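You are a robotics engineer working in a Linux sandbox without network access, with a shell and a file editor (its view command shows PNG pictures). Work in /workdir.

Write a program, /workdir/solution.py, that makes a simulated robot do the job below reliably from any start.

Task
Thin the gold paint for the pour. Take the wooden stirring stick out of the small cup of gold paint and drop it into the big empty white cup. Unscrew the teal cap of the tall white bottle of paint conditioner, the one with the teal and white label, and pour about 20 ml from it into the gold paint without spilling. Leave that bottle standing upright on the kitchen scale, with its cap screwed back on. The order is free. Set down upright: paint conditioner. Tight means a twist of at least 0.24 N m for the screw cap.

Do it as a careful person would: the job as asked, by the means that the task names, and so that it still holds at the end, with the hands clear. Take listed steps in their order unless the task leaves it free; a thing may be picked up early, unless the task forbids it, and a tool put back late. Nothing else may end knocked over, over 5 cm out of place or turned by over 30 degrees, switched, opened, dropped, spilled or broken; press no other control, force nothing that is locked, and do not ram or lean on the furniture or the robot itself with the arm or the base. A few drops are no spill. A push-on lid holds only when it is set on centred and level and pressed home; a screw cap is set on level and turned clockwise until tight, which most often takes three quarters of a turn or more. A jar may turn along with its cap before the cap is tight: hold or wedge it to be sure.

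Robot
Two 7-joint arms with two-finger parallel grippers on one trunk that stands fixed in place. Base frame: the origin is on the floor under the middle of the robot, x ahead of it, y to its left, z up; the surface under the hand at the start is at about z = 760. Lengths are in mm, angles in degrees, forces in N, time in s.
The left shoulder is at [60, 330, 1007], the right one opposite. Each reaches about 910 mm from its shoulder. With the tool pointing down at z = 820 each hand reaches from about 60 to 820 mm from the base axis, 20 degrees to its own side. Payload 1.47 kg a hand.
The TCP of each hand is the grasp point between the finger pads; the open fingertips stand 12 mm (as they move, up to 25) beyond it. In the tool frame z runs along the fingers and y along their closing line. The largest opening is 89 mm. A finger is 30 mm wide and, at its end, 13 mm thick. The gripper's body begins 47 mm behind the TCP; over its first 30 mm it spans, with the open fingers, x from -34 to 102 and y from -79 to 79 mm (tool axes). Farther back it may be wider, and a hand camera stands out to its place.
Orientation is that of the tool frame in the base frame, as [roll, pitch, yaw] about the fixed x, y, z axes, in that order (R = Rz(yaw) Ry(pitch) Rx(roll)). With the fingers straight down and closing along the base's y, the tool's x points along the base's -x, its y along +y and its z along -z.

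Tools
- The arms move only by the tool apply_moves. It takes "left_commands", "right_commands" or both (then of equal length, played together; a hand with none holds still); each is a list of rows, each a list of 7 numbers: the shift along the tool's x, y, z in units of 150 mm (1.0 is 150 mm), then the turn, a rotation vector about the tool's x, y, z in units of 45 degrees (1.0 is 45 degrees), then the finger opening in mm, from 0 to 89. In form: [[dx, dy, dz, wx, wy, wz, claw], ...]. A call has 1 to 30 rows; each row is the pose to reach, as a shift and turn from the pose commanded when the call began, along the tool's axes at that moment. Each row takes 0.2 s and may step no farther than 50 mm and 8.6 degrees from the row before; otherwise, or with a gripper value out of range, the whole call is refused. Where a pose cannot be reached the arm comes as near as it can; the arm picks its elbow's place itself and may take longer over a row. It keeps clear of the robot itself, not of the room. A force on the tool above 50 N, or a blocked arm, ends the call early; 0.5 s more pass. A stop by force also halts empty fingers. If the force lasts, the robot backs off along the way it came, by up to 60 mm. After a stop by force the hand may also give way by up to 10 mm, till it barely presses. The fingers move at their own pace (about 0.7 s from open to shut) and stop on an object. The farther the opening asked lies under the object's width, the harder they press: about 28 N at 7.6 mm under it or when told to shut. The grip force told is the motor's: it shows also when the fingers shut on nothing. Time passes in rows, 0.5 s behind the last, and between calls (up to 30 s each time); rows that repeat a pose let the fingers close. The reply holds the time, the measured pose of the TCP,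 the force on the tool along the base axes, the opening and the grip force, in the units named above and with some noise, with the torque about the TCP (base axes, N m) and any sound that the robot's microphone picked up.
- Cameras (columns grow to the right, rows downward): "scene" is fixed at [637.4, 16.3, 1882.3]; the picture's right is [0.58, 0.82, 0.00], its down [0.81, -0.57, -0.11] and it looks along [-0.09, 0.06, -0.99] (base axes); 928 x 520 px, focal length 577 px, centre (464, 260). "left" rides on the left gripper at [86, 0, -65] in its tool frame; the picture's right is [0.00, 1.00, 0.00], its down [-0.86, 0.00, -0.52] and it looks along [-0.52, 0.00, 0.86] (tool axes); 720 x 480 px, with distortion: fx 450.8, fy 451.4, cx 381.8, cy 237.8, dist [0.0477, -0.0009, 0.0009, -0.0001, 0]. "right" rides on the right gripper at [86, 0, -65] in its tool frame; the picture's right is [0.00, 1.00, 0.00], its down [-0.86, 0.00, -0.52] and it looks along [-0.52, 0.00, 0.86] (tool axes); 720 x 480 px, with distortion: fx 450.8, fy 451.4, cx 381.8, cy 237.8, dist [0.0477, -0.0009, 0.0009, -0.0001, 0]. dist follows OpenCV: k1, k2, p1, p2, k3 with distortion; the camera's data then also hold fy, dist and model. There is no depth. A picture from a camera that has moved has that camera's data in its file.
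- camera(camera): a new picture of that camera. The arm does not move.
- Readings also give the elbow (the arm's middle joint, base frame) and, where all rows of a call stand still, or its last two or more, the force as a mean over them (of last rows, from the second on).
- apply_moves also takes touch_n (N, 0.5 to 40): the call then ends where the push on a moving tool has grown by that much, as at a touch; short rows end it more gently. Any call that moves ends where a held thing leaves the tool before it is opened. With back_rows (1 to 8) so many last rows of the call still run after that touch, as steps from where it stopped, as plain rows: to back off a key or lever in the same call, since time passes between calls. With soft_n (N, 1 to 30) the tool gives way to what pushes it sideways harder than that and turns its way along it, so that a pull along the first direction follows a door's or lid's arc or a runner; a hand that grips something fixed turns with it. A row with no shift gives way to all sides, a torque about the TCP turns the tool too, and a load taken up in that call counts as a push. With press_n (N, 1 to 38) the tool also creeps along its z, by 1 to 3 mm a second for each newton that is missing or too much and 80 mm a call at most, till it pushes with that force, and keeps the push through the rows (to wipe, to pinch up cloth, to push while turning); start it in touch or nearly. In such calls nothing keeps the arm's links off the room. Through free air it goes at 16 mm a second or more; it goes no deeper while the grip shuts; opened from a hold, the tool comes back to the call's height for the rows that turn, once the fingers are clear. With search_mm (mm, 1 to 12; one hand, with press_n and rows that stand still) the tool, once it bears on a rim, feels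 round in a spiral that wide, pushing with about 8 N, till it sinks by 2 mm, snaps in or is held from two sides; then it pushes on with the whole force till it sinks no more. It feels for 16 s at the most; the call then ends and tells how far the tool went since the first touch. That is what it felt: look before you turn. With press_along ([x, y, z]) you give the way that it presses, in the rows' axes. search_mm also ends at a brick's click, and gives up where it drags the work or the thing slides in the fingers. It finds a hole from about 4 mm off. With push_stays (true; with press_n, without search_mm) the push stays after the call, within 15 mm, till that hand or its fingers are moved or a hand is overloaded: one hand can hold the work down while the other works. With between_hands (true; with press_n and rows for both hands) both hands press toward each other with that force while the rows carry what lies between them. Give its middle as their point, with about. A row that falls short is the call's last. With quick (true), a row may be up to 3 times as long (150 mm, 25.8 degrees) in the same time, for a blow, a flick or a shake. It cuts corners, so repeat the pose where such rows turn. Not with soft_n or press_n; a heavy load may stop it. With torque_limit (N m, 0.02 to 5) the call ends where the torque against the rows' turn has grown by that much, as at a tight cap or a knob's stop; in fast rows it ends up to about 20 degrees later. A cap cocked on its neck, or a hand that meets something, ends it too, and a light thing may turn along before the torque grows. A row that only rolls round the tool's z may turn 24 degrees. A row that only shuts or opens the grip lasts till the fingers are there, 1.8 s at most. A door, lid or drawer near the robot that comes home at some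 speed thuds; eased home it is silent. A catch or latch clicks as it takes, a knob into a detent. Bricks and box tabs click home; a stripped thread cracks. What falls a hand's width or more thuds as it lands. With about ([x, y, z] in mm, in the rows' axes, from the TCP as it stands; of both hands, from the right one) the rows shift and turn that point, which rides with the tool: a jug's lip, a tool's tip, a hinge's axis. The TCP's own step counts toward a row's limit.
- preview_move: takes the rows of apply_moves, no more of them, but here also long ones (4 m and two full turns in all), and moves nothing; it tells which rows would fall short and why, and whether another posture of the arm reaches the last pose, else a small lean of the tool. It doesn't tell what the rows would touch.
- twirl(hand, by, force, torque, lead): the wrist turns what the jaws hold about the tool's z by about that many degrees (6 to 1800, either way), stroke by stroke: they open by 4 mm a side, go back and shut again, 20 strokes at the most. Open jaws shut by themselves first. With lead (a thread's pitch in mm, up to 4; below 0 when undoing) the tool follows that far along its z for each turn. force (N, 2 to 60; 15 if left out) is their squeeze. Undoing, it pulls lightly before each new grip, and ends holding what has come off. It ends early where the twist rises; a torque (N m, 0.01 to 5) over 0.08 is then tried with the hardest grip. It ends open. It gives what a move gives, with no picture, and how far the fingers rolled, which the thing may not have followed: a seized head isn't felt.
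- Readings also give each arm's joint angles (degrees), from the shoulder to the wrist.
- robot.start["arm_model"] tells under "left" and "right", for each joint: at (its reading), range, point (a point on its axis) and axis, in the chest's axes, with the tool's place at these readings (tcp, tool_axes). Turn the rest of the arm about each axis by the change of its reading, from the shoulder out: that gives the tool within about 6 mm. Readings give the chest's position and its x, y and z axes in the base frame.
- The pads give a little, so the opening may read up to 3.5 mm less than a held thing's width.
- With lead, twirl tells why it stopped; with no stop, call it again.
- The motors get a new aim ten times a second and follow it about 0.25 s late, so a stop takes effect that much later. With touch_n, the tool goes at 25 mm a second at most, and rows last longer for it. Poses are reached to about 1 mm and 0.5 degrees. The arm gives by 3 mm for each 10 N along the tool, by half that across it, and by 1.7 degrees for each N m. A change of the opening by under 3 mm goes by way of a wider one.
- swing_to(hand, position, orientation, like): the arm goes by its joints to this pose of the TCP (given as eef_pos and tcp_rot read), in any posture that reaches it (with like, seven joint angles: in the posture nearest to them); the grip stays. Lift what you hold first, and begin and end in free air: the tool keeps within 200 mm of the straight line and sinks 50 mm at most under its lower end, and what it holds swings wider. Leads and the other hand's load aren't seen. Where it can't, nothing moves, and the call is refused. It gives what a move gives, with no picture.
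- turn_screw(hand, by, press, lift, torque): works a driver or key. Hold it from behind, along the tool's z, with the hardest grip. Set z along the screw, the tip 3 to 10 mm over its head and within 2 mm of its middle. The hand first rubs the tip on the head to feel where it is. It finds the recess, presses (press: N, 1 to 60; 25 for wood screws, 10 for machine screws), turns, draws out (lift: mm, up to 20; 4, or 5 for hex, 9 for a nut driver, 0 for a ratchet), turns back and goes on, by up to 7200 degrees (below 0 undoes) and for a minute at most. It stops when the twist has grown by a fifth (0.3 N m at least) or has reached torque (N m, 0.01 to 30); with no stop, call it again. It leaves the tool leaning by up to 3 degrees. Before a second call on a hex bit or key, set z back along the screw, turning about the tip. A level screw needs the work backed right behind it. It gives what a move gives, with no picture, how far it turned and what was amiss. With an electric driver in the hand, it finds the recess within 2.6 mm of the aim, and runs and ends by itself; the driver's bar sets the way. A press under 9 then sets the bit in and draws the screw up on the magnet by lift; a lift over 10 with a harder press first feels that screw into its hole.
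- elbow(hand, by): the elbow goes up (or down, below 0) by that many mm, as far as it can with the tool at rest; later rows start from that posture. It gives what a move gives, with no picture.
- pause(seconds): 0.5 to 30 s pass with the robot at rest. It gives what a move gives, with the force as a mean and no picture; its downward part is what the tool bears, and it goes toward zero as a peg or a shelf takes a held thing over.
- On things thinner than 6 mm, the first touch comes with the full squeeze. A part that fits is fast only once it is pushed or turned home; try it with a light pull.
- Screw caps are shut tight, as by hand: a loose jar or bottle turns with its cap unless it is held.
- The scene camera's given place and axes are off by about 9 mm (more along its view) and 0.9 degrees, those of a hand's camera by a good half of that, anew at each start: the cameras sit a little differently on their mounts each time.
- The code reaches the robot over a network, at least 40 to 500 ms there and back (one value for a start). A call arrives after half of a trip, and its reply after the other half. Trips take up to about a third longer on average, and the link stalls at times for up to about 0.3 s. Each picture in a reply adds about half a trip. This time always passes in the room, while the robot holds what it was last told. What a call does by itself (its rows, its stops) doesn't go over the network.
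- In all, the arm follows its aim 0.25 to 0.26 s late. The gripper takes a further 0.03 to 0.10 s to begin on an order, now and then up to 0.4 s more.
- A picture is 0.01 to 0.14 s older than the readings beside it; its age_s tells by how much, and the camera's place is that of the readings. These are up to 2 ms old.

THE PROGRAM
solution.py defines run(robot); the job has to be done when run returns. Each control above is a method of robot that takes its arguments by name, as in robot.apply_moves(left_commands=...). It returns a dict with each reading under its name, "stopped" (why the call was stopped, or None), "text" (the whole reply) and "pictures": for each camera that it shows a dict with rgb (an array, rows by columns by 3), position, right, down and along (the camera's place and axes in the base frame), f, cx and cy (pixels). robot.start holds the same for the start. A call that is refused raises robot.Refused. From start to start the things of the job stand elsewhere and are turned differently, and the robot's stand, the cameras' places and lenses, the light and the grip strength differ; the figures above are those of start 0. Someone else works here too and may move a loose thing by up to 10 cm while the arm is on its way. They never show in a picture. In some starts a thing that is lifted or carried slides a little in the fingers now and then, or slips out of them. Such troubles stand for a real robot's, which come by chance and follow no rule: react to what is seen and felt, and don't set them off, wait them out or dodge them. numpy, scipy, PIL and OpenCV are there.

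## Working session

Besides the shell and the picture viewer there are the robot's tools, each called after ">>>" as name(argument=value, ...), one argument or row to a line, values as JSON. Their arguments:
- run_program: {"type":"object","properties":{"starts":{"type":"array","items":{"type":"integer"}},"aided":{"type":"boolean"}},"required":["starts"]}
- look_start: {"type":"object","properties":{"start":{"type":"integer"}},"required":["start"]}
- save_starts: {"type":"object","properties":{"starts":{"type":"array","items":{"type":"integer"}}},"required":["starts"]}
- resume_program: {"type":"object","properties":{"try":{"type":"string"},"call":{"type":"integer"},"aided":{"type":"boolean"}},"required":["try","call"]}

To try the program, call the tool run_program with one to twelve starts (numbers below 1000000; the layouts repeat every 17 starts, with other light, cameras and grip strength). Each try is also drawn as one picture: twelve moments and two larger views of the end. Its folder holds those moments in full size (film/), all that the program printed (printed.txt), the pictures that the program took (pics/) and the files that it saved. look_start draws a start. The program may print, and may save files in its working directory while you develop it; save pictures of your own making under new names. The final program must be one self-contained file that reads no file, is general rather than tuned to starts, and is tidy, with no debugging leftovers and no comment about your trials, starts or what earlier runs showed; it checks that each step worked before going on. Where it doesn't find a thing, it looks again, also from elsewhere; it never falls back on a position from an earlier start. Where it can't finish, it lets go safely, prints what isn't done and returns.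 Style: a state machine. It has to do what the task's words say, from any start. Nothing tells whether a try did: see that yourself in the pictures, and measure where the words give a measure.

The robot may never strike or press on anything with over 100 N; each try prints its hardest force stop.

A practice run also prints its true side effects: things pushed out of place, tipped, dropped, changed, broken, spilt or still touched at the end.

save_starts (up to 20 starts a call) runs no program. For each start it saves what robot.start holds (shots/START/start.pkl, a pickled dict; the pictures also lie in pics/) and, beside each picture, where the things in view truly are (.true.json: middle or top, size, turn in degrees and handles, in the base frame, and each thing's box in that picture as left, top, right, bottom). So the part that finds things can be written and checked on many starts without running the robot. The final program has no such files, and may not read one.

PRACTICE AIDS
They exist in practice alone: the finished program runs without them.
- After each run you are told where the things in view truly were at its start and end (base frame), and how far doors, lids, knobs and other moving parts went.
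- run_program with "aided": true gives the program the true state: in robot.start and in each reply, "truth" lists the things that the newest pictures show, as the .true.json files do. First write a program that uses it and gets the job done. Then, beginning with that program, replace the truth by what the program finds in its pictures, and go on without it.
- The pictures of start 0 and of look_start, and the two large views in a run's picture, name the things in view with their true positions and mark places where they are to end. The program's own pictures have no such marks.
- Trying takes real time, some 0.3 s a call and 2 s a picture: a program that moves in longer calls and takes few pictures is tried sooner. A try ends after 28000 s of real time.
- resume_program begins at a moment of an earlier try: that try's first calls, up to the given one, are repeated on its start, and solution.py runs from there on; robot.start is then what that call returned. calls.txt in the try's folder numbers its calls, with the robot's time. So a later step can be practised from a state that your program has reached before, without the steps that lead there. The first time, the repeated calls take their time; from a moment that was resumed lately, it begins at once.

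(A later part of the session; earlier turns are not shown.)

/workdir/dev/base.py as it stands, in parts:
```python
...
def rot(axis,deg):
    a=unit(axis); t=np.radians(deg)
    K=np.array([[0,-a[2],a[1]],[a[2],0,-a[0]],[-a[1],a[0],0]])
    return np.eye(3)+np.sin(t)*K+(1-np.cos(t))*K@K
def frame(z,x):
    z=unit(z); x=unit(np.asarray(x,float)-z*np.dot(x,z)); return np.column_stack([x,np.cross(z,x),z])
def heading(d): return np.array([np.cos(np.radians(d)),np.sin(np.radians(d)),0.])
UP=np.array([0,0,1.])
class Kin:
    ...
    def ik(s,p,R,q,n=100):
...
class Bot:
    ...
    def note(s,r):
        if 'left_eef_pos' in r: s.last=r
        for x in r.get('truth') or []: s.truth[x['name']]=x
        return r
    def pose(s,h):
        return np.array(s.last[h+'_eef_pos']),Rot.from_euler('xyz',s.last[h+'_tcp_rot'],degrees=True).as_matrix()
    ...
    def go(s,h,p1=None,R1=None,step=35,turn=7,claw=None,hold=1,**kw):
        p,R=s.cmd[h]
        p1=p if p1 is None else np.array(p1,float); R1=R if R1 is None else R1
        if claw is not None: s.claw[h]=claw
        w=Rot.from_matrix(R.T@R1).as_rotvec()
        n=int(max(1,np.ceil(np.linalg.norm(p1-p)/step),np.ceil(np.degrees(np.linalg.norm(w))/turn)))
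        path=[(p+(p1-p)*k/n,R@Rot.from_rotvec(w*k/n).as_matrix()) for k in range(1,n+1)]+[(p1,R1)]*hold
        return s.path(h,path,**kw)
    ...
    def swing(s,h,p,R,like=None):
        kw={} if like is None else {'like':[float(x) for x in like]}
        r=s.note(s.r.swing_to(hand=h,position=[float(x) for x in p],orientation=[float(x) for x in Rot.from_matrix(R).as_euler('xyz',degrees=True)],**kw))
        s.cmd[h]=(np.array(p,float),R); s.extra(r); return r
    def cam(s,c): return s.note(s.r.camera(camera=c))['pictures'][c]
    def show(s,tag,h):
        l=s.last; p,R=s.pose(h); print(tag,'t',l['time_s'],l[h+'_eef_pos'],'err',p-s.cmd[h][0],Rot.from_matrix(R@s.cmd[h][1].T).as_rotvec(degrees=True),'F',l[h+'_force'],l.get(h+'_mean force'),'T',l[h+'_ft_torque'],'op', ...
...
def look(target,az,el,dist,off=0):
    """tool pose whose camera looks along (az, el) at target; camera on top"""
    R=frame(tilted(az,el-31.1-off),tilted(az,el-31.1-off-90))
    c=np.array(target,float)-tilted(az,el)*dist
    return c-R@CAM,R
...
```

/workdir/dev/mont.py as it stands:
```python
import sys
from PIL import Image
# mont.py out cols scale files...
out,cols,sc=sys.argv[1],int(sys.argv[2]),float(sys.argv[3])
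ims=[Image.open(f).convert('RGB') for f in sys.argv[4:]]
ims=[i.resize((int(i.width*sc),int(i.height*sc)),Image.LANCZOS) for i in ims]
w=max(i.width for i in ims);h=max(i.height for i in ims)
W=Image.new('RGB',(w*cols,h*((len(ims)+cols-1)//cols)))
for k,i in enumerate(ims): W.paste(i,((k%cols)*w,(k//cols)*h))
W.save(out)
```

```bash
cd /workdir/runs/004_start0; head -30 printed.txt | cut -c1-240; cat calls.txt | tr '\n' ';' | cut -c700-; ls pics/*.png | tr '\n' ' '
python3 /workdir/dev/mont.py /tmp/a.png 4 0.6 $(ls pics/*.png | grep -v 000_ | grep -v scene| head -14)
```

```text
[29.77 46.05 -4.05 78.16 -2.57 -0.2   6.08]
sw t 3.9 [791.8, 43.1, 970.2] err [ 0.47 -0.35  0.38] [-0.1  -0.05  0.03] F [-1.4, 0.3, 0.2] None T [-0.06, 0.05, -0.02] op 89.0 0.1 q [30 46 -4 78 -1  0  5]
look t 6.1 [787.9, 91.1, 936.9] err [-1.77  1.72  1.4 ] [-0.05  0.    0.11] F [0.0, -0.1, 0.4] None T [0.02, -0.02, -0.03] op 89.0 0.1 q [ 63  73 -59  59  10  22  55]
look t 9.3 [831.1, 8.3, 935.1] err [-0.57 -0.38 -0.4 ] [ 0.1  -0.22  0.24] F [0.2, 0.4, -0.4] None T [0.0, 0.0, 0.01] op 89.0 0.1 q [-12  79  70  56 -27  26 -49]
pre t 11.4 [797.1, 30.8, 924.7] err [-0.77  1.31 -1.07] [0.2  0.14 0.22] F [-0.5, 0.1, 0.0] None T [-0.04, -0.04, -0.06] op 39.8 0.0 q [  6  54  26  74 -29   5   5]
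at t 14.7 [830.3, 52.4, 893.8] err [ 0.16  0.31 -1.19] [0.09 0.19 0.24] F [0.6, 0.2, -0.5] None T [-0.03, 0.01, 0.0] op 39.8 0.1 q [ 11  67  27  55 -28  11   0]
grip t 16.6 [830.4, 52.4, 893.5] err [ 0.26  0.31 -1.49] [0.09 0.19 0.24] F [0.4, 0.5, -0.3] [-0.02, -0.13, 0.01] T [0.0, -0.02, 0.04] op 10.1 27.5 q [ 11  67  27  55 -28  11   0]
lift t 21.1 [802.8, 31.8, 1005.7] err [ 0.14 -1.05  0.97] [0.1  0.07 0.16] F [0.7, -0.3, -0.4] None T [-0.03, -0.05, 0.0] op 10.1 28.0 q [  4  50  31  69 -27  16   3]
{'name': 'gold stirring stick', 'centre': [832.0, 53.0, 964.0], 'size': [114.0, 10.0, 2.0], 'yaw': -145.0, 'tilt': 56, 'foot_top_z': [916.0, 1012.0]}
over t 25.6 [379.3, -174.6, 1054.3] err [-0.15 -0.88  3.28] [ 0.17  0.08 -0.21] F [-0.1, -0.7, 0.6] None T [-0.04, 0.02, 0.0] op 10.1 27.9 q [-16 -47  30 141  30  66 -25]
{'name': 'gold stirring stick', 'centre': [385.0, -171.0, 999.0], 'size': [114.0, 10.0, 2.0], 'yaw': 47.0, 'tilt': 90, 'foot_top_z': [942.0, 1056.0]}
in t 32.4 [379.6, -173.7, 912.2] err [0.15 0.02 1.18] [ 0.09  0.04 -0.14] F [1.1, 0.7, -0.2] None T [-0.01, 0.0, 0.01] op 10.1 27.8 q [-13 -39  42 158  40  40 -29]
{'name': 'gold stirring stick', 'centre': [403.0, -162.0, 818.0], 'size': [114.0, 10.0, 2.0], 'yaw': 26.0, 'tilt': 110, 'foot_top_z': [764.0, 872.0]}
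sw t 40.6 [434.1, 285.0, 1031.8] err [-0.19  0.24 -0.2 ] [-0.08  0.06 -0.1 ] F [0.6, 0.0, -0.5] None T [-0.02, 0.0, 0.0] op 88.4 0.1 q [ -1 -13 -32 151  80  90  40]
pre t 42.5 [434.1, 281.3, 878.8] err [-0.19 -3.46 -3.2 ] [-0.02 -0.1  -0.1 ] F [-0.6, 0.4, 0.3] None T [0.05, 0.02, 0.0] op 88.4 0.1 q [ -3  22 -30 146  86 102  13]
pre t 44.2 [434.1, 281.3, 879.1] err [-0.19 -3.46 -2.9 ] [ 0.01 -0.1  -0.1 ] F [-0.7, 0.4, -0.3] [-0.1, 0.03, -0.01] T [0.03, -0.03, -0.01] op 88.4 0.0 q [ -3  22 -30 147  86 102  13]
60 t 45.6 [459.3, 228.7, 879.8] err [-0.34 -1.68 -2.2 ] [-0.01 -0.1  -0.2 ] F [0.2, -0.4, 0.4] None T [-0.02, -0.03, 0.0] op 88.4 0.0 q [  2  21 -25 148  96  97  14]
60 t 46.7 [459.6, 230.6, 881.9] err [0. 0. 0.] [ 0.01 -0.1  -0.1 ] F [-0.6, -0.4, 0.1] None T [-0.01, 0.02, 0.01] op 88.4 0.1 q [  2  20 -25 147  96  97  15]
in t 50.0 [485.7, 175.7, 885.4] err [0.28 0.61 3.4 ] [ 0.01 -0.1  -0.1 ] F [-0.8, 0.5, 0.2] None T [-0.03, -0.02, 0.01] op 88.4 0.0 q [  8  20 -19 146 106  92  16]
grip t 51.9 [485.3, 175.8, 885.4] err [-0.12  0.71  3.4 ] [ 0.02 -0.1  -0.2 ] F [-0.4, -0.3, 0.3] [-0.37, -0.34, 0.21] T [0.17, -0.01, -0.05] op 83.0 27.8 q [  8  20 -19 146 106  92  16]
lift t 53.8 [483.3, 176.8, 943.5] err [-1.7  0.8  1.5] [ 0.02 -0.1  -0.1 ] F [0.6, -0.8, -7.0] None T [-0.02, 0.01, 0.02] op 83.0 28.3 q [  8   7 -20 149 103  86  24]
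over t 56.1 [538.4, 21.8, 930.4] err [0.4 1.8 0.4] [-0.  -0.  -0.1] F [0.1, -0.1, -6.2] None T [0.05, 0.02, 0.01] op 83.0 26.8 q [ 25  13  -2 142 150  68  13]
over t 57.6 [538.7, 21.3, 908.1] err [0.7 1.3 2.1] [ 0.   0.  -0.1] F [-0.9, 0.0, -6.5] None T [0.0, -0.01, -0.01] op 83.0 27.7 q [ 24  17  -2 141 151  71  11]
   >> stopped in row 5 (left hand): the force on the tool changed by as much as was asked; the commanded pose now lies on the row's line, as far along as the tool got
STOP stopped in row 5 (left hand): the force on the tool changed by as much as was asked; the commanded pose now lies on the row's line, as far along as the tool got
down t 59.4 [538.4, 21.7, 903.3] err [0. 0. 0.] [0. 0. 0.] F [0.3, 0.1, -3.8] None T [-0.05, -0.05, 0.01] op 83.0 27.5 q [ 24  18  -2 141 151  72  10]
open t 60.7 [538.4, 21.7, 903.2] err [ 0.   0.  -0.1] [0. 0. 0.] F [0.1, 0.0, -0.3] [0.21, -0.1, -0.75] T [0.01, -0.01, -0.02] op 88.6 0.0 q [ 24  18  -2 141 151  72  10]
read t 64.7 [382.4, -77.7, 900.6] err [-0.37 -2.04  0.21] [ 0.2  -0.06 -0.01] F [0.1, -0.1, 0.0] None T [0.02, 0.02, 0.0] op 50.1 0.1 q [  14  -20   17  162  123   34 -139]
grip t 66.9 [538.4, 21.8, 903.2] err [ 0.   0.1 -0.1] [0.01 0.   0.  ] F [-0.9, 0.6, -0.5] [0.22, -0.13, 0.2] T [-0.05, -0.02, 0.09] op 83.0 28.0 q [ 24  18  -2 141 151  72  10]
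{'name': 'screw cap', 'centre': [539.0, 22.0, 991.0], 'size': [35.0, 35.0, 18.0], 'yaw': 25.0, 'tilt': 0, 'foot_top_z': [982.0, 1000.0]}
7 s apply_moves;37 64.9 s camera;38 66.9 s apply_moves;39 67.1 s camera;40 69.1 s apply_moves;41 72.2 s apply_moves;42 75.2 s apply_moves;43 98.8 s twirl;44 99.0 s camera;45 101.3 s apply_moves;46 101.5 s camera;47 103.8 s apply_moves;48 104.0 s camera;49 105.5 s apply_moves;50 106.5 s apply_moves;51 108.2 s apply_moves;52 108.5 s camera;53 109.9 s apply_moves;54 110.1 s camera;
pics/000_left.png pics/000_right.png pics/000_scene.png pics/002_right.png pics/005_right.png pics/007_right.png pics/010_right.png pics/012_right.png pics/015_right.png pics/018_right.png pics/021_right.png pics/024_right.png pics/027_right.png pics/047_right.png pics/049_scene.png pics/056_right.png pics/058_right.png pics/060_right.png pics/065_right.png pics/067_scene.png 
```

View /tmp/a.png

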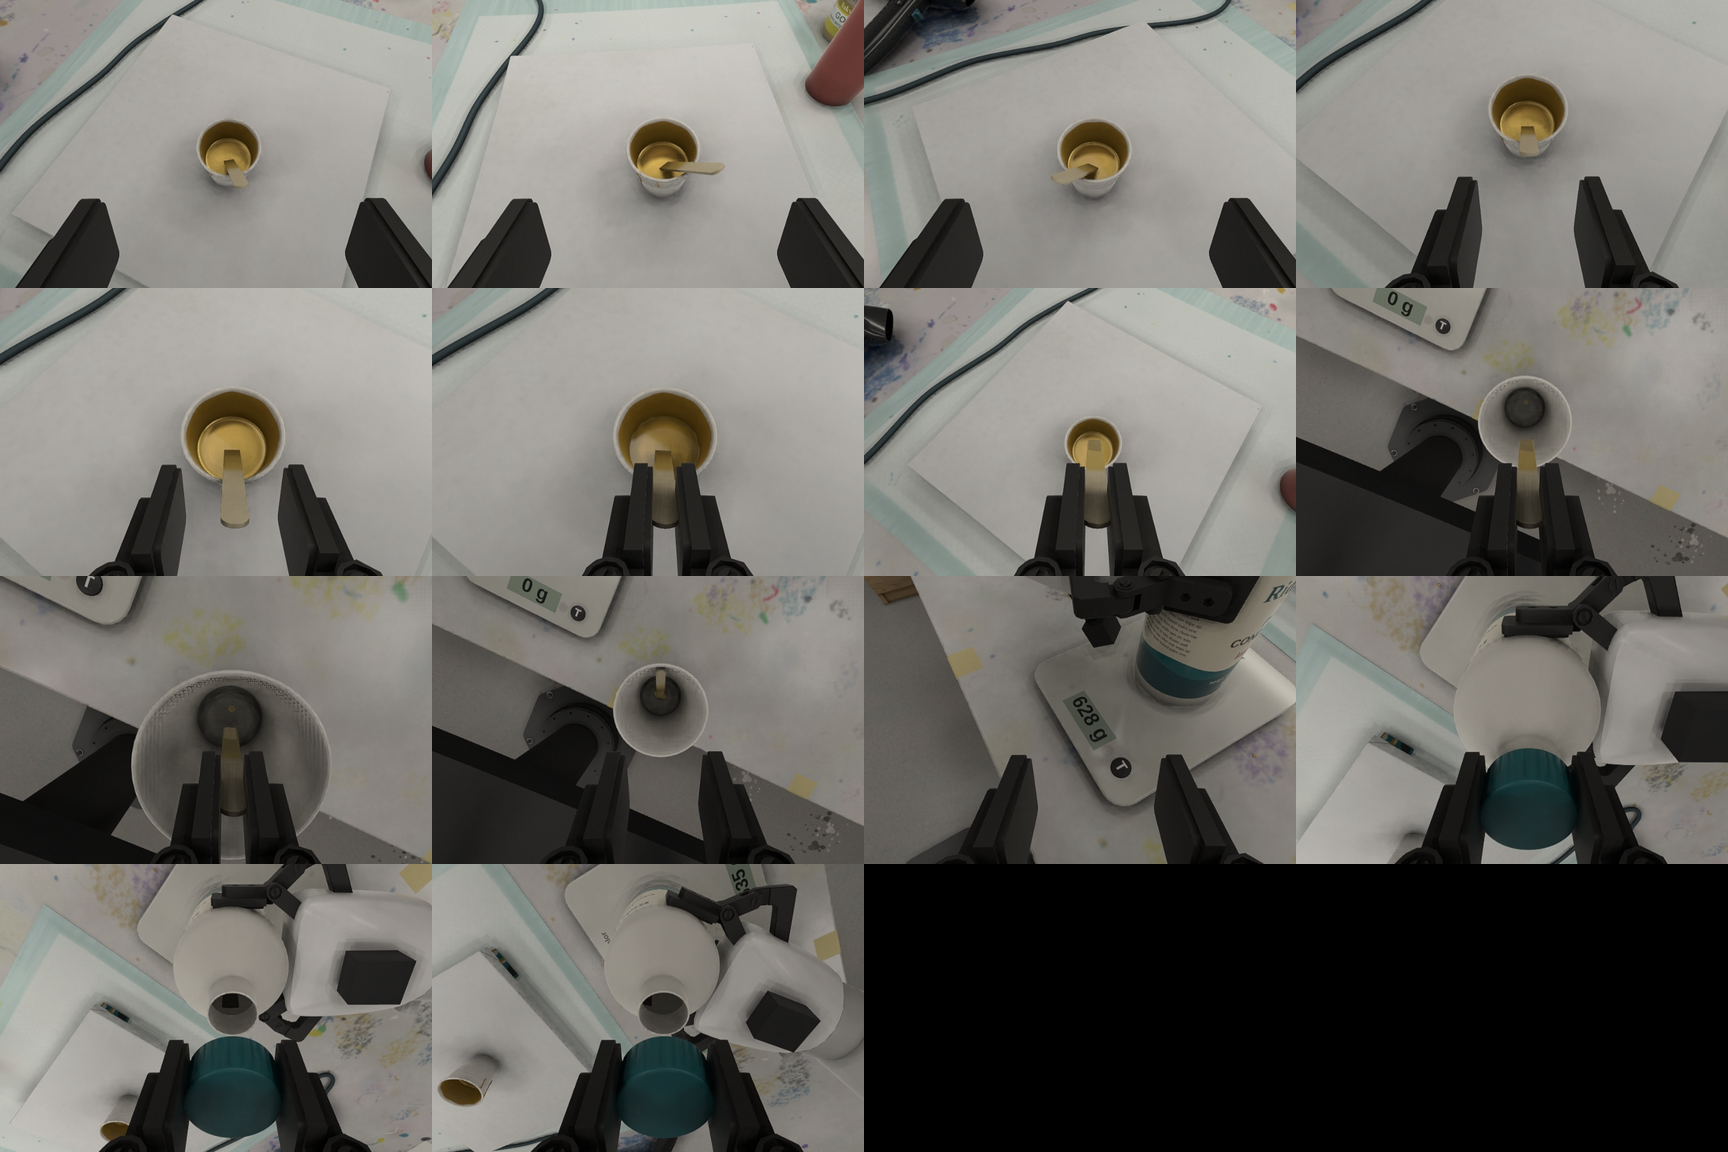

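```bash
cd /workdir/dev; cat > e4.py <<'E'
def pour_pose(lip,psi,th,H):
    R=rot(heading(psi),th)@frame(heading(psi),-UP)
    return lip-R@np.array([-(219-H),-14,0]),R
def run(robot):
    b=Bot(robot)
    G=np.array([874,82,858.]); S=np.array([538,20,778.])
    H=b.pose('left')[0][2]-778
    p,R=look(S+[-100,0,0],55,62,300)
    q=b.kin['right'].ik(p+UP*120,R,[20,0,0,130,60,40,-60]); print(q)
    b.swing('right',p+UP*120,R,q); b.go('right',p,R); b.go('left',claw=89); b.cam('right'); b.show('r','right')
    b.go('left',claw=0)
    b.go('left',b.cmd['left'][0]+UP*60,step=10)
    psi=-5
    lip=G+[0,0,35]+heading(psi+90)*5
    p,R=pour_pose(lip+UP*150,psi,0,H)
    b.go('left',p+heading(psi+90)*80,R,step=20,turn=4); b.show('l','left')
    path=[pour_pose(lip+UP*(150-150*t/68)+heading(psi+90)*80*(1-t/68),psi,t,H) for t in np.arange(2,68.1,3)]
    b.path('left',path); b.show('l','left')
    p,R=look(G+[0,0,5],55,50,220)
    q=b.kin['right'].ik(p+UP*60,R,[10,50,0,80,0,20,0]); print(q)
    b.swing('right',p+UP*60,R,q); b.go('right',p,R); b.show('r','right'); b.cam('right'); b.cam('scene')
    for t in np.arange(70,82.1,2):
        b.go('left',*pour_pose(lip,psi,t,H),turn=1); b.show(t,'left'); b.cam('right')
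E
cat base.py e4.py > ../solution.py
```

```text
(no output)
```

>>> resume_program(
  try="004_start0",
  call=46,
  aided=true,
)

```text
start 0: the program crashed; ended at 101 s after 1 calls; force stops 0; side effects: conditioner is still touched; conditioner/cap is still touched; picture: runs/005_start0/film.png
truly, at the start (base frame, mm): gold stirring stick middle [860.0, 73.0, 852.0], turned -145.0 degrees; big cup middle [385.0, -171.0, 819.0], turned 158.0 degrees; paint conditioner bottle middle [485.0, 176.0, 869.0], turned 9.0 degrees; gold paint cup middle [874.0, 82.0, 829.0], turned -90.0 degrees; kitchen scale pan top [538.0, 20.0, 778.0], turned -90.0 degrees; screw cap middle [485.0, 176.0, 973.0], turned 9.0 degrees; kitchen scale tare button middle [434.0, -35.0, 779.0], slid to -0.0 (shut 0.0, open 2.0); kitchen scale middle [520.0, 20.0, 769.0], turned -90.0 degrees
truly, at the end (base frame, mm): big cup middle [385.0, -171.0, 819.0], turned 158.0 degrees; paint conditioner bottle middle [539.0, 21.0, 887.0], turned 25.0 degrees; gold paint cup middle [874.0, 82.0, 829.0], turned -90.0 degrees; kitchen scale pan top [538.0, 20.0, 778.0], turned -90.0 degrees; screw cap middle [538.0, 20.0, 1050.0], turned 55.0 degrees; kitchen scale middle [520.0, 20.0, 769.0], turned -90.0 degrees; kitchen scale tare button middle [434.0, -35.0, 779.0], slid to -0.0 (shut 0.0, open 2.0); riser block middle [777.0, -24.0, 772.0], turned -91.0 degrees; riser block middle [777.0, 223.0, 772.0], turned -94.0 degrees; canvas middle [900.0, 100.0, 791.0], turned -90.0 degrees; gold paint flip lid middle [873.0, -240.0, 858.0], turned to -0.0 degrees (shut 0.0, open 150.0); flip-top cap middle [873.0, -240.0, 848.0], turned -168.0 degrees; metallic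 gold paint bottle middle [873.0, -240.0, 806.0], turned -168.0 degrees; absorbent pad middle [956.0, 101.0, 761.0]
truly, parts that move: kitchen scale tare button slides from 0 (shut) to 2 (open) mm: -0 at the start, -0 to -0 on the way, -0 at the end; gold paint flip lid turns from 0 (shut) to 150 (open) degrees: -0 at the start, -0 to -0 on the way, -0 at the end; hair dryer switch slides from 0 (shut) to 20 (open) mm: -0 at the start, -0 to -0 on the way, -0 at the end
[ 28.16 -49.76   9.85 163.32  74.26  22.23 -77.11]
Traceback (most recent call last):
  File "solution.py", line 106, in run
    b.swing('right',p+UP*120,R,q); b.go('right',p,R); b.go('left',claw=89); b.cam('right'); b.show('r','right')
    ~~~~~~~^^^^^^^^^^^^^^^^^^^^^^
  File "solution.py", line 76, in swing
    r=s.note(s.r.swing_to(hand=h,position=[float(x) for x in p],orientation=[float(x) for x in Rot.from_matrix(R).as_euler('xyz',degrees=True)],**kw))
             ~~~~~~~~~~~~^^^^^^^^^^^^^^^^^^^^^^^^^^^^^^^^^^^^^^^^^^^^^^^^^^^^^^^^^^^^^^^^^^^^^^^^^^^^^^^^^^^^^^^^^^^^^^^^^^^^^^^^^^^^^^^^^^^^^^^^^^^^
Refused: it found no way there; nothing moved
```

```bash
cd /workdir/dev; cat >> base.py <<'E'
def roll(b,h,deg,step=20,**kw):
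    p,R=b.cmd[h]; n=int(np.ceil(abs(deg)/step))
    return b.path(h,[(p,R@rot(UP,deg*k/n)) for k in range(1,n+1)],**kw)
def pour_pose(lip,psi,th,H):
    R=rot(heading(psi),th)@frame(heading(psi),-UP)
    return lip-R@np.array([-(219-H),-14,0]),R
E
cat > e4.py <<'E'
def run(robot):
    b=Bot(robot)
    G=np.array([874,82,858.]); S=np.array([538,20,778.])
    H=b.pose('left')[0][2]-778
    roll(b,'right',150); b.show('r','right')
    b.note(robot.elbow(hand='right',by=200)); b.show('r','right'); b.cmd['right']=b.pose('right')
    p,R=look(S+[-100,0,0],55,62,300)
    b.go('right',p*[1,1,0]+UP*1060,R); b.go('right',p,R); b.go('left',claw=89); b.cam('right'); b.show('r','right')
    b.go('left',claw=0)
    b.go('left',b.cmd['left'][0]+UP*60,step=10)
    psi=-5
    lip=G+[0,0,35]+heading(psi+90)*5
    p,R=pour_pose(lip+UP*150,psi,0,H)
    b.go('left',p+heading(psi+90)*80,R,step=20,turn=4); b.show('l','left')
    path=[pour_pose(lip+UP*(150-150*t/68)+heading(psi+90)*80*(1-t/68),psi,t,H) for t in np.arange(2,68.1,3)]
    b.path('left',path); b.show('l','left')
    p,R=look(G+[0,0,5],55,50,220)
    b.go('right',p+UP*60,R); b.go('right',p,R); b.show('r','right'); b.cam('right'); b.cam('scene')
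    for t in np.arange(70,82.1,2):
        b.go('left',*pour_pose(lip,psi,t,H),turn=1); b.show(t,'left'); b.cam('right')
E
cat base.py e4.py > ../solution.py
```

```text
(no output)
```

>>> resume_program(
  try="004_start0",
  call=46,
  aided=true,
)

```text
start 0: the program ran to its end; ended at 144 s after 28 calls; force stops 0; side effects: conditioner tipped; conditioner is still touched; conditioner/cap is still touched; picture: runs/006_start0/film.png
truly, at the start (base frame, mm): gold stirring stick middle [860.0, 73.0, 852.0], turned -145.0 degrees; big cup middle [385.0, -171.0, 819.0], turned 158.0 degrees; paint conditioner bottle middle [485.0, 176.0, 869.0], turned 9.0 degrees; gold paint cup middle [874.0, 82.0, 829.0], turned -90.0 degrees; kitchen scale pan top [538.0, 20.0, 778.0], turned -90.0 degrees; screw cap middle [485.0, 176.0, 973.0], turned 9.0 degrees; kitchen scale tare button middle [434.0, -35.0, 779.0], slid to -0.0 (shut 0.0, open 2.0); kitchen scale middle [520.0, 20.0, 769.0], turned -90.0 degrees
truly, at the end (base frame, mm): big cup middle [385.0, -171.0, 819.0], turned 158.0 degrees; paint conditioner bottle middle [884.0, 197.0, 892.0], turned 23.0 degrees; gold paint cup middle [874.0, 79.0, 829.0], turned -92.0 degrees; kitchen scale pan top [538.0, 20.0, 778.0], turned -90.0 degrees; screw cap middle [822.0, 3.0, 922.0], turned -85.0 degrees; canvas middle [902.0, 120.0, 791.0], turned -91.0 degrees; absorbent pad middle [956.0, 112.0, 761.0]; squeeze bottle middle [996.0, -136.0, 829.0], turned -90.0 degrees; gold paint flip lid middle [873.0, -240.0, 858.0], turned to -0.0 degrees (shut 0.0, open 150.0); flip-top cap middle [873.0, -240.0, 848.0], turned -168.0 degrees; riser block middle [1025.0,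 -20.0, 772.0], turned -88.0 degrees; metallic gold paint bottle middle [873.0, -240.0, 806.0], turned -168.0 degrees; silicone oil bottle middle [833.0, -314.0, 829.0], turned -162.0 degrees; kitchen scale middle [520.0, 20.0, 769.0], turned -90.0 degrees; hair dryer middle [759.0, 457.0, 784.0], turned -50.0 degrees; hair dryer cord middle [1099.0, 432.0, 777.0]
truly, parts that move: kitchen scale tare button slides from 0 (shut) to 2 (open) mm: -0 at the start, -0 to -0 on the way, -0 at the end; gold paint flip lid turns from 0 (shut) to 150 (open) degrees: -0 at the start, -0 to -0 on the way, -0 at the end
r t 103.1 [538.6, 20.6, 1063.9] err [0.6 0.8 0.4] [-0.2   0.04  0.3 ] F [0.1, 0.4, 0.5] None T [-0.02, 0.02, -0.02] op 35.1 28.2 q [  8  30  43  67 -21  90 -23]
r t 104.3 [538.3, 20.2, 1064.1] err [0.3 0.4 0.6] [-0.1   0.01  0.4 ] F [0.2, 0.2, 0.4] None T [-0.02, 0.0, 0.0] op 35.1 28.0 q [ 14  28  34  67 -16  89 -26]
r t 110.0 [363.9, -83.7, 935.4] err [ 0.02  2.16 -0.31] [ 0.02  0.37 -0.09] F [-0.1, 0.0, -1.0] [0.05, 0.11, 0.05] T [0.01, 0.02, 0.02] op 35.1 27.7 q [  17  -33   22  166  122   27 -124]
l t 119.8 [884.3, 178.9, 949.4] err [ 1.67 -1.72  0.1 ] [ 0.24  0.18 -0.1 ] F [-0.2, 0.4, -5.4] None T [-0.01, 0.01, 0.02] op 82.5 26.7 q [-30  83  76  73 176  37 -71]
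l t 125.1 [884.8, 179.4, 882.6] err [ 2.34  0.65 11.72] [ 0.12 -0.94 -0.03] F [-0.7, 1.0, 7.2] None T [0.21, -0.06, -0.06] op 82.5 28.4 q [ -20   73   50   71  174   42 -111]
r t 130.1 [814.4, -7.5, 927.2] err [ 2.22 -1.22 -1.91] [ 0.35  0.15 -0.35] F [0.7, 0.0, -0.4] None T [-0.02, -0.05, 0.05] op 35.1 28.5 q [   9   53   15   68   91   29 -117]
70.0 t 132.2 [882.2, 178.2, 876.1] err [-0.33 -1.27  1.99] [ 0.6  -0.05  0.  ] F [-0.1, 0.6, -1.1] None T [0.28, -0.07, 0.04] op 82.5 27.6 q [ -19   72   49   72  175   42 -113]
72.0 t 134.1 [881.9, 177.9, 876.3] err [-0.68 -2.17 -1.06] [-0.27  0.31 -0.09] F [-0.2, 0.6, -7.2] None T [-0.27, 0.01, 0.05] op 82.5 28.1 q [ -19   72   48   72  176   42 -114]
74.0 t 136.1 [882.1, 179.1, 880.5] err [-0.52 -1.45 -0.13] [-0.29  0.12 -0.13] F [0.4, -0.3, -6.5] None T [-0.29, 0.03, 0.03] op 82.5 27.5 q [ -20   72   49   72  175   42 -116]
76.0 t 137.9 [883.1, 181.8, 884.6] err [0.45 0.87 0.68] [-0.1   0.01 -0.1 ] F [0.0, 0.8, -5.9] None T [-0.3, 0.05, -0.02] op 82.5 27.5 q [ -20   72   50   72  175   41 -119]
78.0 t 139.6 [882.6, 181.0, 887.0] err [-0.08 -0.18 -0.21] [-0.19  0.12 -0.12] F [-0.9, -0.7, -6.7] None T [-0.29, 0.04, -0.01] op 82.5 28.2 q [ -21   72   51   72  175   41 -122]
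80.0 t 141.4 [881.9, 181.7, 890.3] err [-0.79  0.37 -0.22] [-0.19  0.12 -0.12] F [1.1, -0.1, -6.8] None T [-0.24, 0.04, -0.03] op 82.5 27.5 q [ -22   72   52   73  175   41 -125]
82.0 t 143.3 [881.7, 180.9, 894.1] err [-0.99 -0.46  0.28] [0.01 0.1  0.09] F [-0.3, 0.3, -6.4] None T [-0.27, 0.03, 0.01] op 82.5 27.3 q [ -22   72   53   73  176   41 -128]
```

```bash
cd /workdir/runs/006_start0; cat calls.txt | tr '\n' ';' | tail -c 700; ls pics/*.png | tr '\n' ' '
python3 /workdir/dev/mont.py /tmp/a.png 3 0.7 $(ls pics/*.png | tail -10 | head -3) $(ls pics/*.png | tail -6)
```

```text
2 s apply_moves;42 75.2 s apply_moves;43 98.8 s twirl;44 99.0 s camera;45 101.3 s apply_moves;46 100.7 s camera;47 103.1 s apply_moves;48 104.3 s elbow;49 107.0 s apply_moves;50 108.7 s apply_moves;51 110.0 s apply_moves;52 110.2 s camera;53 112.2 s apply_moves;54 114.3 s apply_moves;55 119.8 s apply_moves;56 125.1 s apply_moves;57 128.8 s apply_moves;58 130.1 s apply_moves;59 130.4 s camera;60 130.7 s camera;61 132.2 s apply_moves;62 132.4 s camera;63 134.1 s apply_moves;64 134.3 s camera;65 136.1 s apply_moves;66 136.3 s camera;67 137.9 s apply_moves;68 138.1 s camera;69 139.6 s apply_moves;70 139.8 s camera;71 141.4 s apply_moves;72 141.7 s camera;73 143.3 s apply_moves;74 143.5 s camera;pics/061_right.png pics/068_right.png pics/077_right.png pics/078_scene.png pics/080_right.png pics/082_right.png pics/084_right.png pics/087_right.png pics/089_right.png pics/091_right.png pics/093_right.png 
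```

View /tmp/a.png

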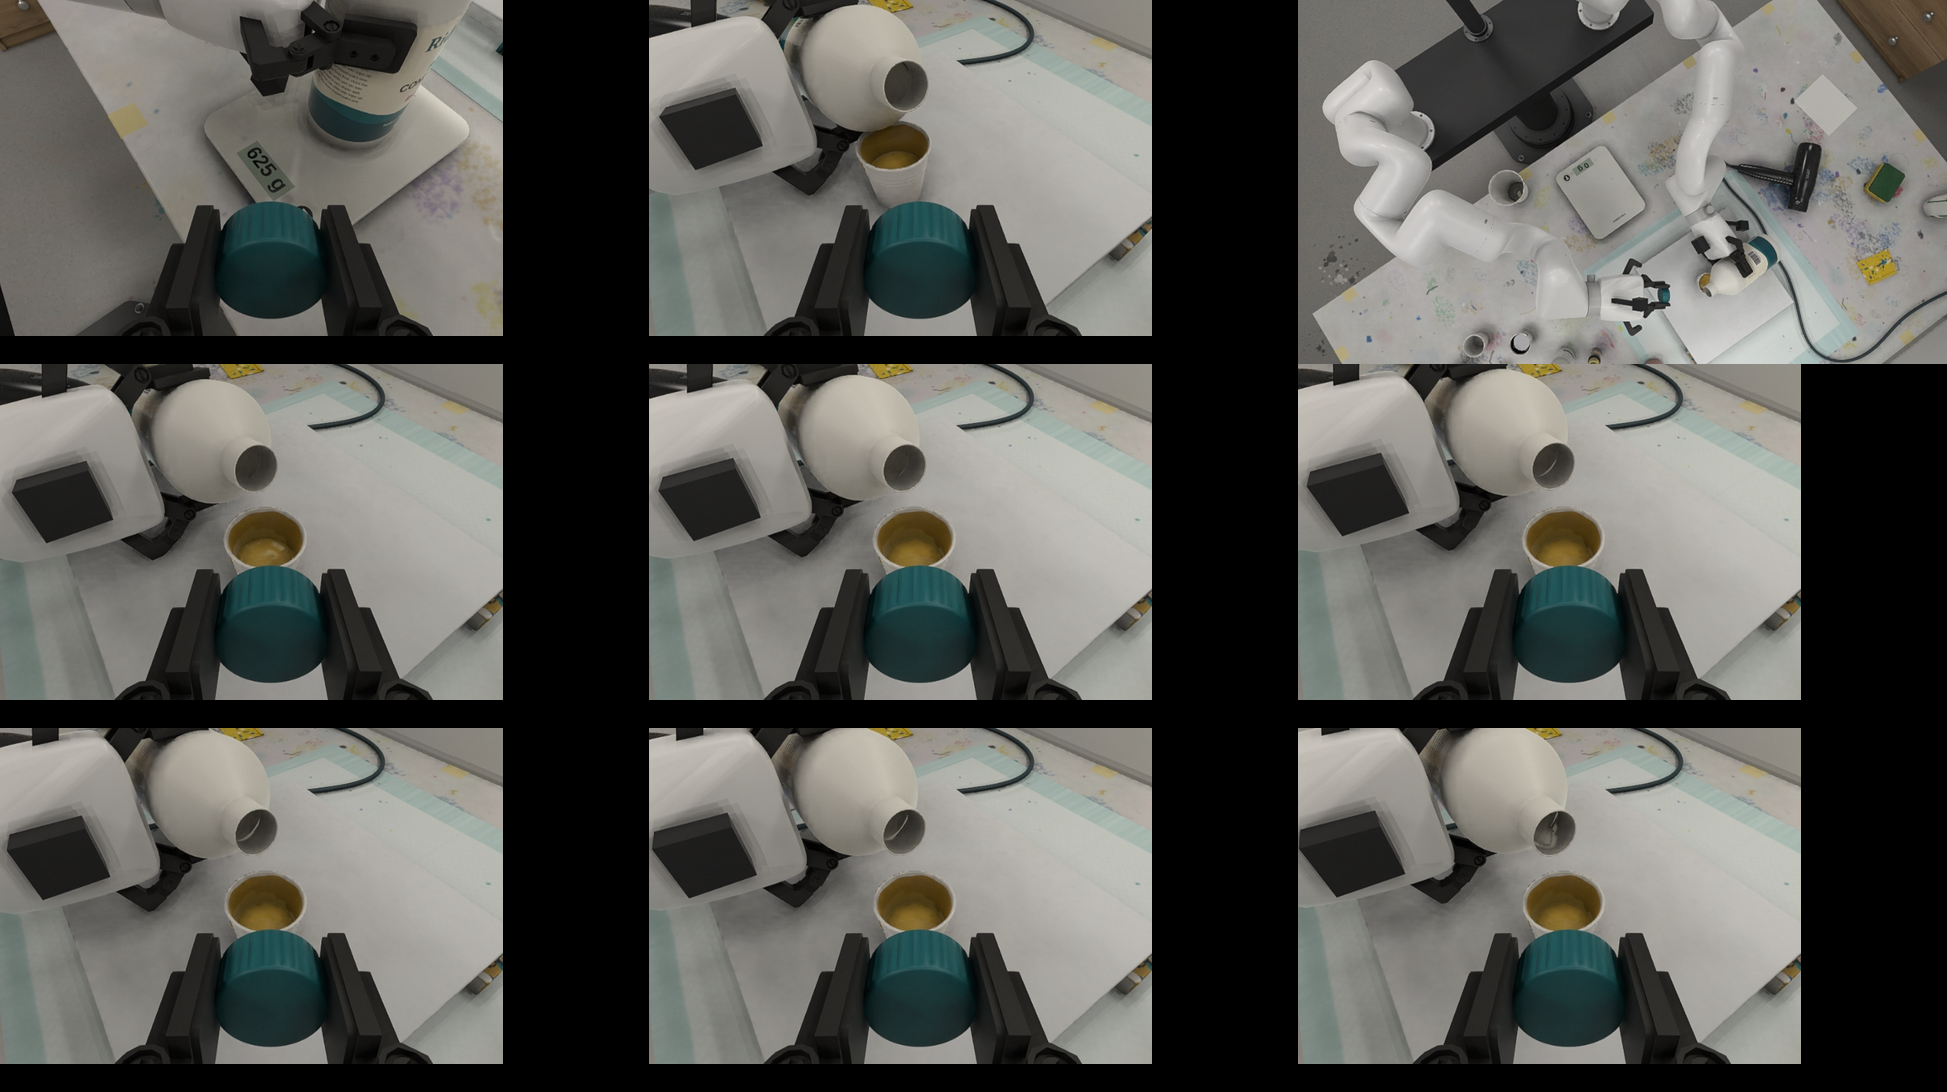

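```bash
cd /workdir/dev; cat > e5.py <<'E'
def run(robot):
    b=Bot(robot)
    G=np.array([874,79,858.]); S=np.array([538,20,778.]); H=125.2
    psi=-5
    lip=G+[0,0,35]+heading(psi+90)*5
    p,R=look(G+[0,0,0],55,60,190,off=5)
    b.go('right',p,R); b.show('r','right'); b.cam('right')
    for t in (83,83.5,84,84.5,85,85.5,86):
        b.go('left',*pour_pose(lip,psi,t,H),turn=1,hold=0); b.show(t,'left'); b.cam('right')
    b.note(robot.pause(seconds=2)); b.cam('right')
    b.go('left',*pour_pose(lip,psi,78,H),turn=4); b.show(78,'left'); b.cam('right')
    b.path('left',[pour_pose(lip+UP*(160-160*t/78)+heading(psi+90)*80*(1-t/78),psi,t,H) for t in np.arange(75,-1,-3)]); b.cam('right')
    R=frame(heading(-50),-UP)
    p,Rr=look(S+[-100,0,0],55,62,300)
    b.go('right',p*[1,1,0]+UP*1060,Rr); b.go('right',p,Rr)
    b.go('left',S+UP*(H+50),R,step=20,turn=4); b.go('left',S+UP*(H+6),step=10)
    b.go('left',S+UP*(H-6),step=2,touch_n=6); b.go('left',claw=89); b.cam('right')
E
cat base.py e5.py > ../solution.py
```

```text
(no output)
```

>>> resume_program(
  try="006_start0",
  call=74,
  aided=true,
)

```text
start 0: the program ran to its end; ended at 180 s after 29 calls; force stops 0; side effects: conditioner/cap is still touched; picture: runs/007_start0/film.png
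truly, at the start (base frame, mm): gold stirring stick middle [860.0, 73.0, 852.0], turned -145.0 degrees; big cup middle [385.0, -171.0, 819.0], turned 158.0 degrees; paint conditioner bottle middle [485.0, 176.0, 869.0], turned 9.0 degrees; gold paint cup middle [874.0, 82.0, 829.0], turned -90.0 degrees; kitchen scale pan top [538.0, 20.0, 778.0], turned -90.0 degrees; screw cap middle [485.0, 176.0, 973.0], turned 9.0 degrees; kitchen scale tare button middle [434.0, -35.0, 779.0], slid to -0.0 (shut 0.0, open 2.0); kitchen scale middle [520.0, 20.0, 769.0], turned -90.0 degrees
truly, at the end (base frame, mm): big cup middle [385.0, -171.0, 819.0], turned 158.0 degrees; paint conditioner bottle middle [539.0, 17.0, 887.0], turned 26.0 degrees; gold paint cup middle [873.0, 60.0, 829.0], turned -92.0 degrees; screw cap middle [366.0, -79.0, 933.0], turned -82.0 degrees; kitchen scale middle [520.0, 20.0, 769.0], turned -90.0 degrees; kitchen scale tare button middle [434.0, -35.0, 779.0], slid to -0.0 (shut 0.0, open 2.0); riser block middle [776.0, -22.0, 772.0], turned -92.0 degrees; canvas middle [901.0, 110.0, 791.0], turned -91.0 degrees; gold paint flip lid middle [873.0, -240.0, 858.0], turned to -0.0 degrees (shut 0.0, open 150.0); flip-top cap middle [873.0, -240.0, 848.0], turned -168.0 degrees; metallic gold paint bottle middle [873.0, -240.0, 806.0], turned -168.0 degrees
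truly, parts that move: kitchen scale tare button slides from 0 (shut) to 2 (open) mm: -0 at the start, -0 to -0 on the way, -0 at the end; gold paint flip lid turns from 0 (shut) to 150 (open) degrees: -0 at the start, -0 to -0 on the way, -0 at the end
r t 143.7 [832.5, 20.0, 918.0] err [-1.11 -1.32  0.42] [ 0.14  0.2  -0.15] F [0.5, -0.9, 0.6] None T [-0.06, 0.0, -0.01] op 34.7 27.5 q [  16   60    8   56   79   28 -100]
83 t 145.1 [883.3, 178.5, 896.6] err [0.6  0.07 1.14] [ 0.1  -0.01  0.2 ] F [-0.4, 0.3, -5.5] None T [-0.19, 0.02, 0.01] op 82.6 28.1 q [ -22   73   55   72  175   41 -131]
83.5 t 146.4 [883.4, 178.6, 896.8] err [0.7  0.2  0.51] [ 0.3  -0.03  0.2 ] F [0.3, -0.1, -6.5] None T [-0.25, 0.01, -0.02] op 82.6 27.3 q [ -22   73   55   72  176   41 -132]
84 t 147.6 [883.4, 178.6, 897.6] err [0.71 0.23 0.48] [0.12 0.19 0.18] F [0.2, 0.2, -6.5] None T [-0.21, 0.04, 0.0] op 82.6 27.7 q [ -22   73   55   72  176   41 -132]
84.5 t 149.0 [883.7, 178.5, 899.8] err [1.01 0.17 1.85] [ 0.3  -0.03  0.2 ] F [0.3, 0.4, -6.0] None T [-0.23, 0.02, 0.0] op 82.6 27.9 q [ -23   73   56   72  175   41 -134]
85 t 150.2 [883.4, 178.6, 898.8] err [0.71 0.32 0.03] [ 0.6  -0.05  0.2 ] F [0.3, 0.4, -6.0] None T [-0.2, 0.01, 0.01] op 82.6 28.5 q [ -23   73   55   72  175   41 -134]
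85.5 t 151.5 [882.7, 179.1, 899.9] err [0.02 0.87 0.3 ] [ 0.1  -0.01  0.2 ] F [-0.3, 0.9, -5.7] None T [-0.22, -0.01, -0.02] op 82.6 28.0 q [ -23   73   56   73  176   41 -134]
86 t 152.7 [882.9, 179.2, 900.4] err [ 0.22  1.03 -0.02] [ 0.4  -0.03  0.2 ] F [-0.3, -0.5, -6.9] None T [-0.27, 0.0, 0.01] op 82.6 27.7 q [ -23   74   57   73  175   41 -136]
78 t 157.5 [882.5, 178.2, 887.9] err [-0.19 -0.08  0.71] [ 0.27 -0.32  0.16] F [0.4, 0.2, -4.5] None T [-0.22, 0.02, -0.01] op 82.6 27.9 q [ -24   77   58   72  173   41 -129]
   >> stopped in row 3 (left hand): the force on the tool changed by as much as was asked; the commanded pose now lies on the row's line, as far along as the tool got
STOP stopped in row 3 (left hand): the force on the tool changed by as much as was asked; the commanded pose now lies on the row's line, as far along as the tool got
```

```bash
cd /workdir/runs/007_start0; cat calls.txt | tr '\n' ';' | tail -c 700; ls pics/*.png | tr '\n' ' '
python3 /workdir/dev/mont.py /tmp/a.png 4 0.6 $(ls pics/*.png | tail -12)
```

```text
8.4 s camera;71 140.1 s apply_moves;72 140.3 s camera;73 141.9 s apply_moves;74 142.1 s camera;75 143.7 s apply_moves;76 143.9 s camera;77 145.1 s apply_moves;78 145.3 s camera;79 146.4 s apply_moves;80 146.6 s camera;81 147.6 s apply_moves;82 147.8 s camera;83 149.0 s apply_moves;84 149.2 s camera;85 150.2 s apply_moves;86 150.4 s camera;87 151.5 s apply_moves;88 151.7 s camera;89 152.7 s apply_moves;90 152.9 s camera;91 155.7 s pause;92 155.9 s camera;93 157.5 s apply_moves;94 157.8 s camera;95 163.8 s apply_moves;96 164.0 s camera;97 168.1 s apply_moves;98 169.8 s apply_moves;99 174.5 s apply_moves;100 176.4 s apply_moves;101 177.8 s apply_moves;102 179.8 s apply_moves;103 180.0 s camera;pics/095_right.png pics/097_right.png pics/099_right.png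 pics/102_right.png pics/104_right.png pics/106_right.png pics/108_right.png pics/110_right.png pics/112_right.png pics/115_right.png pics/117_right.png pics/119_right.png pics/128_right.png 
```

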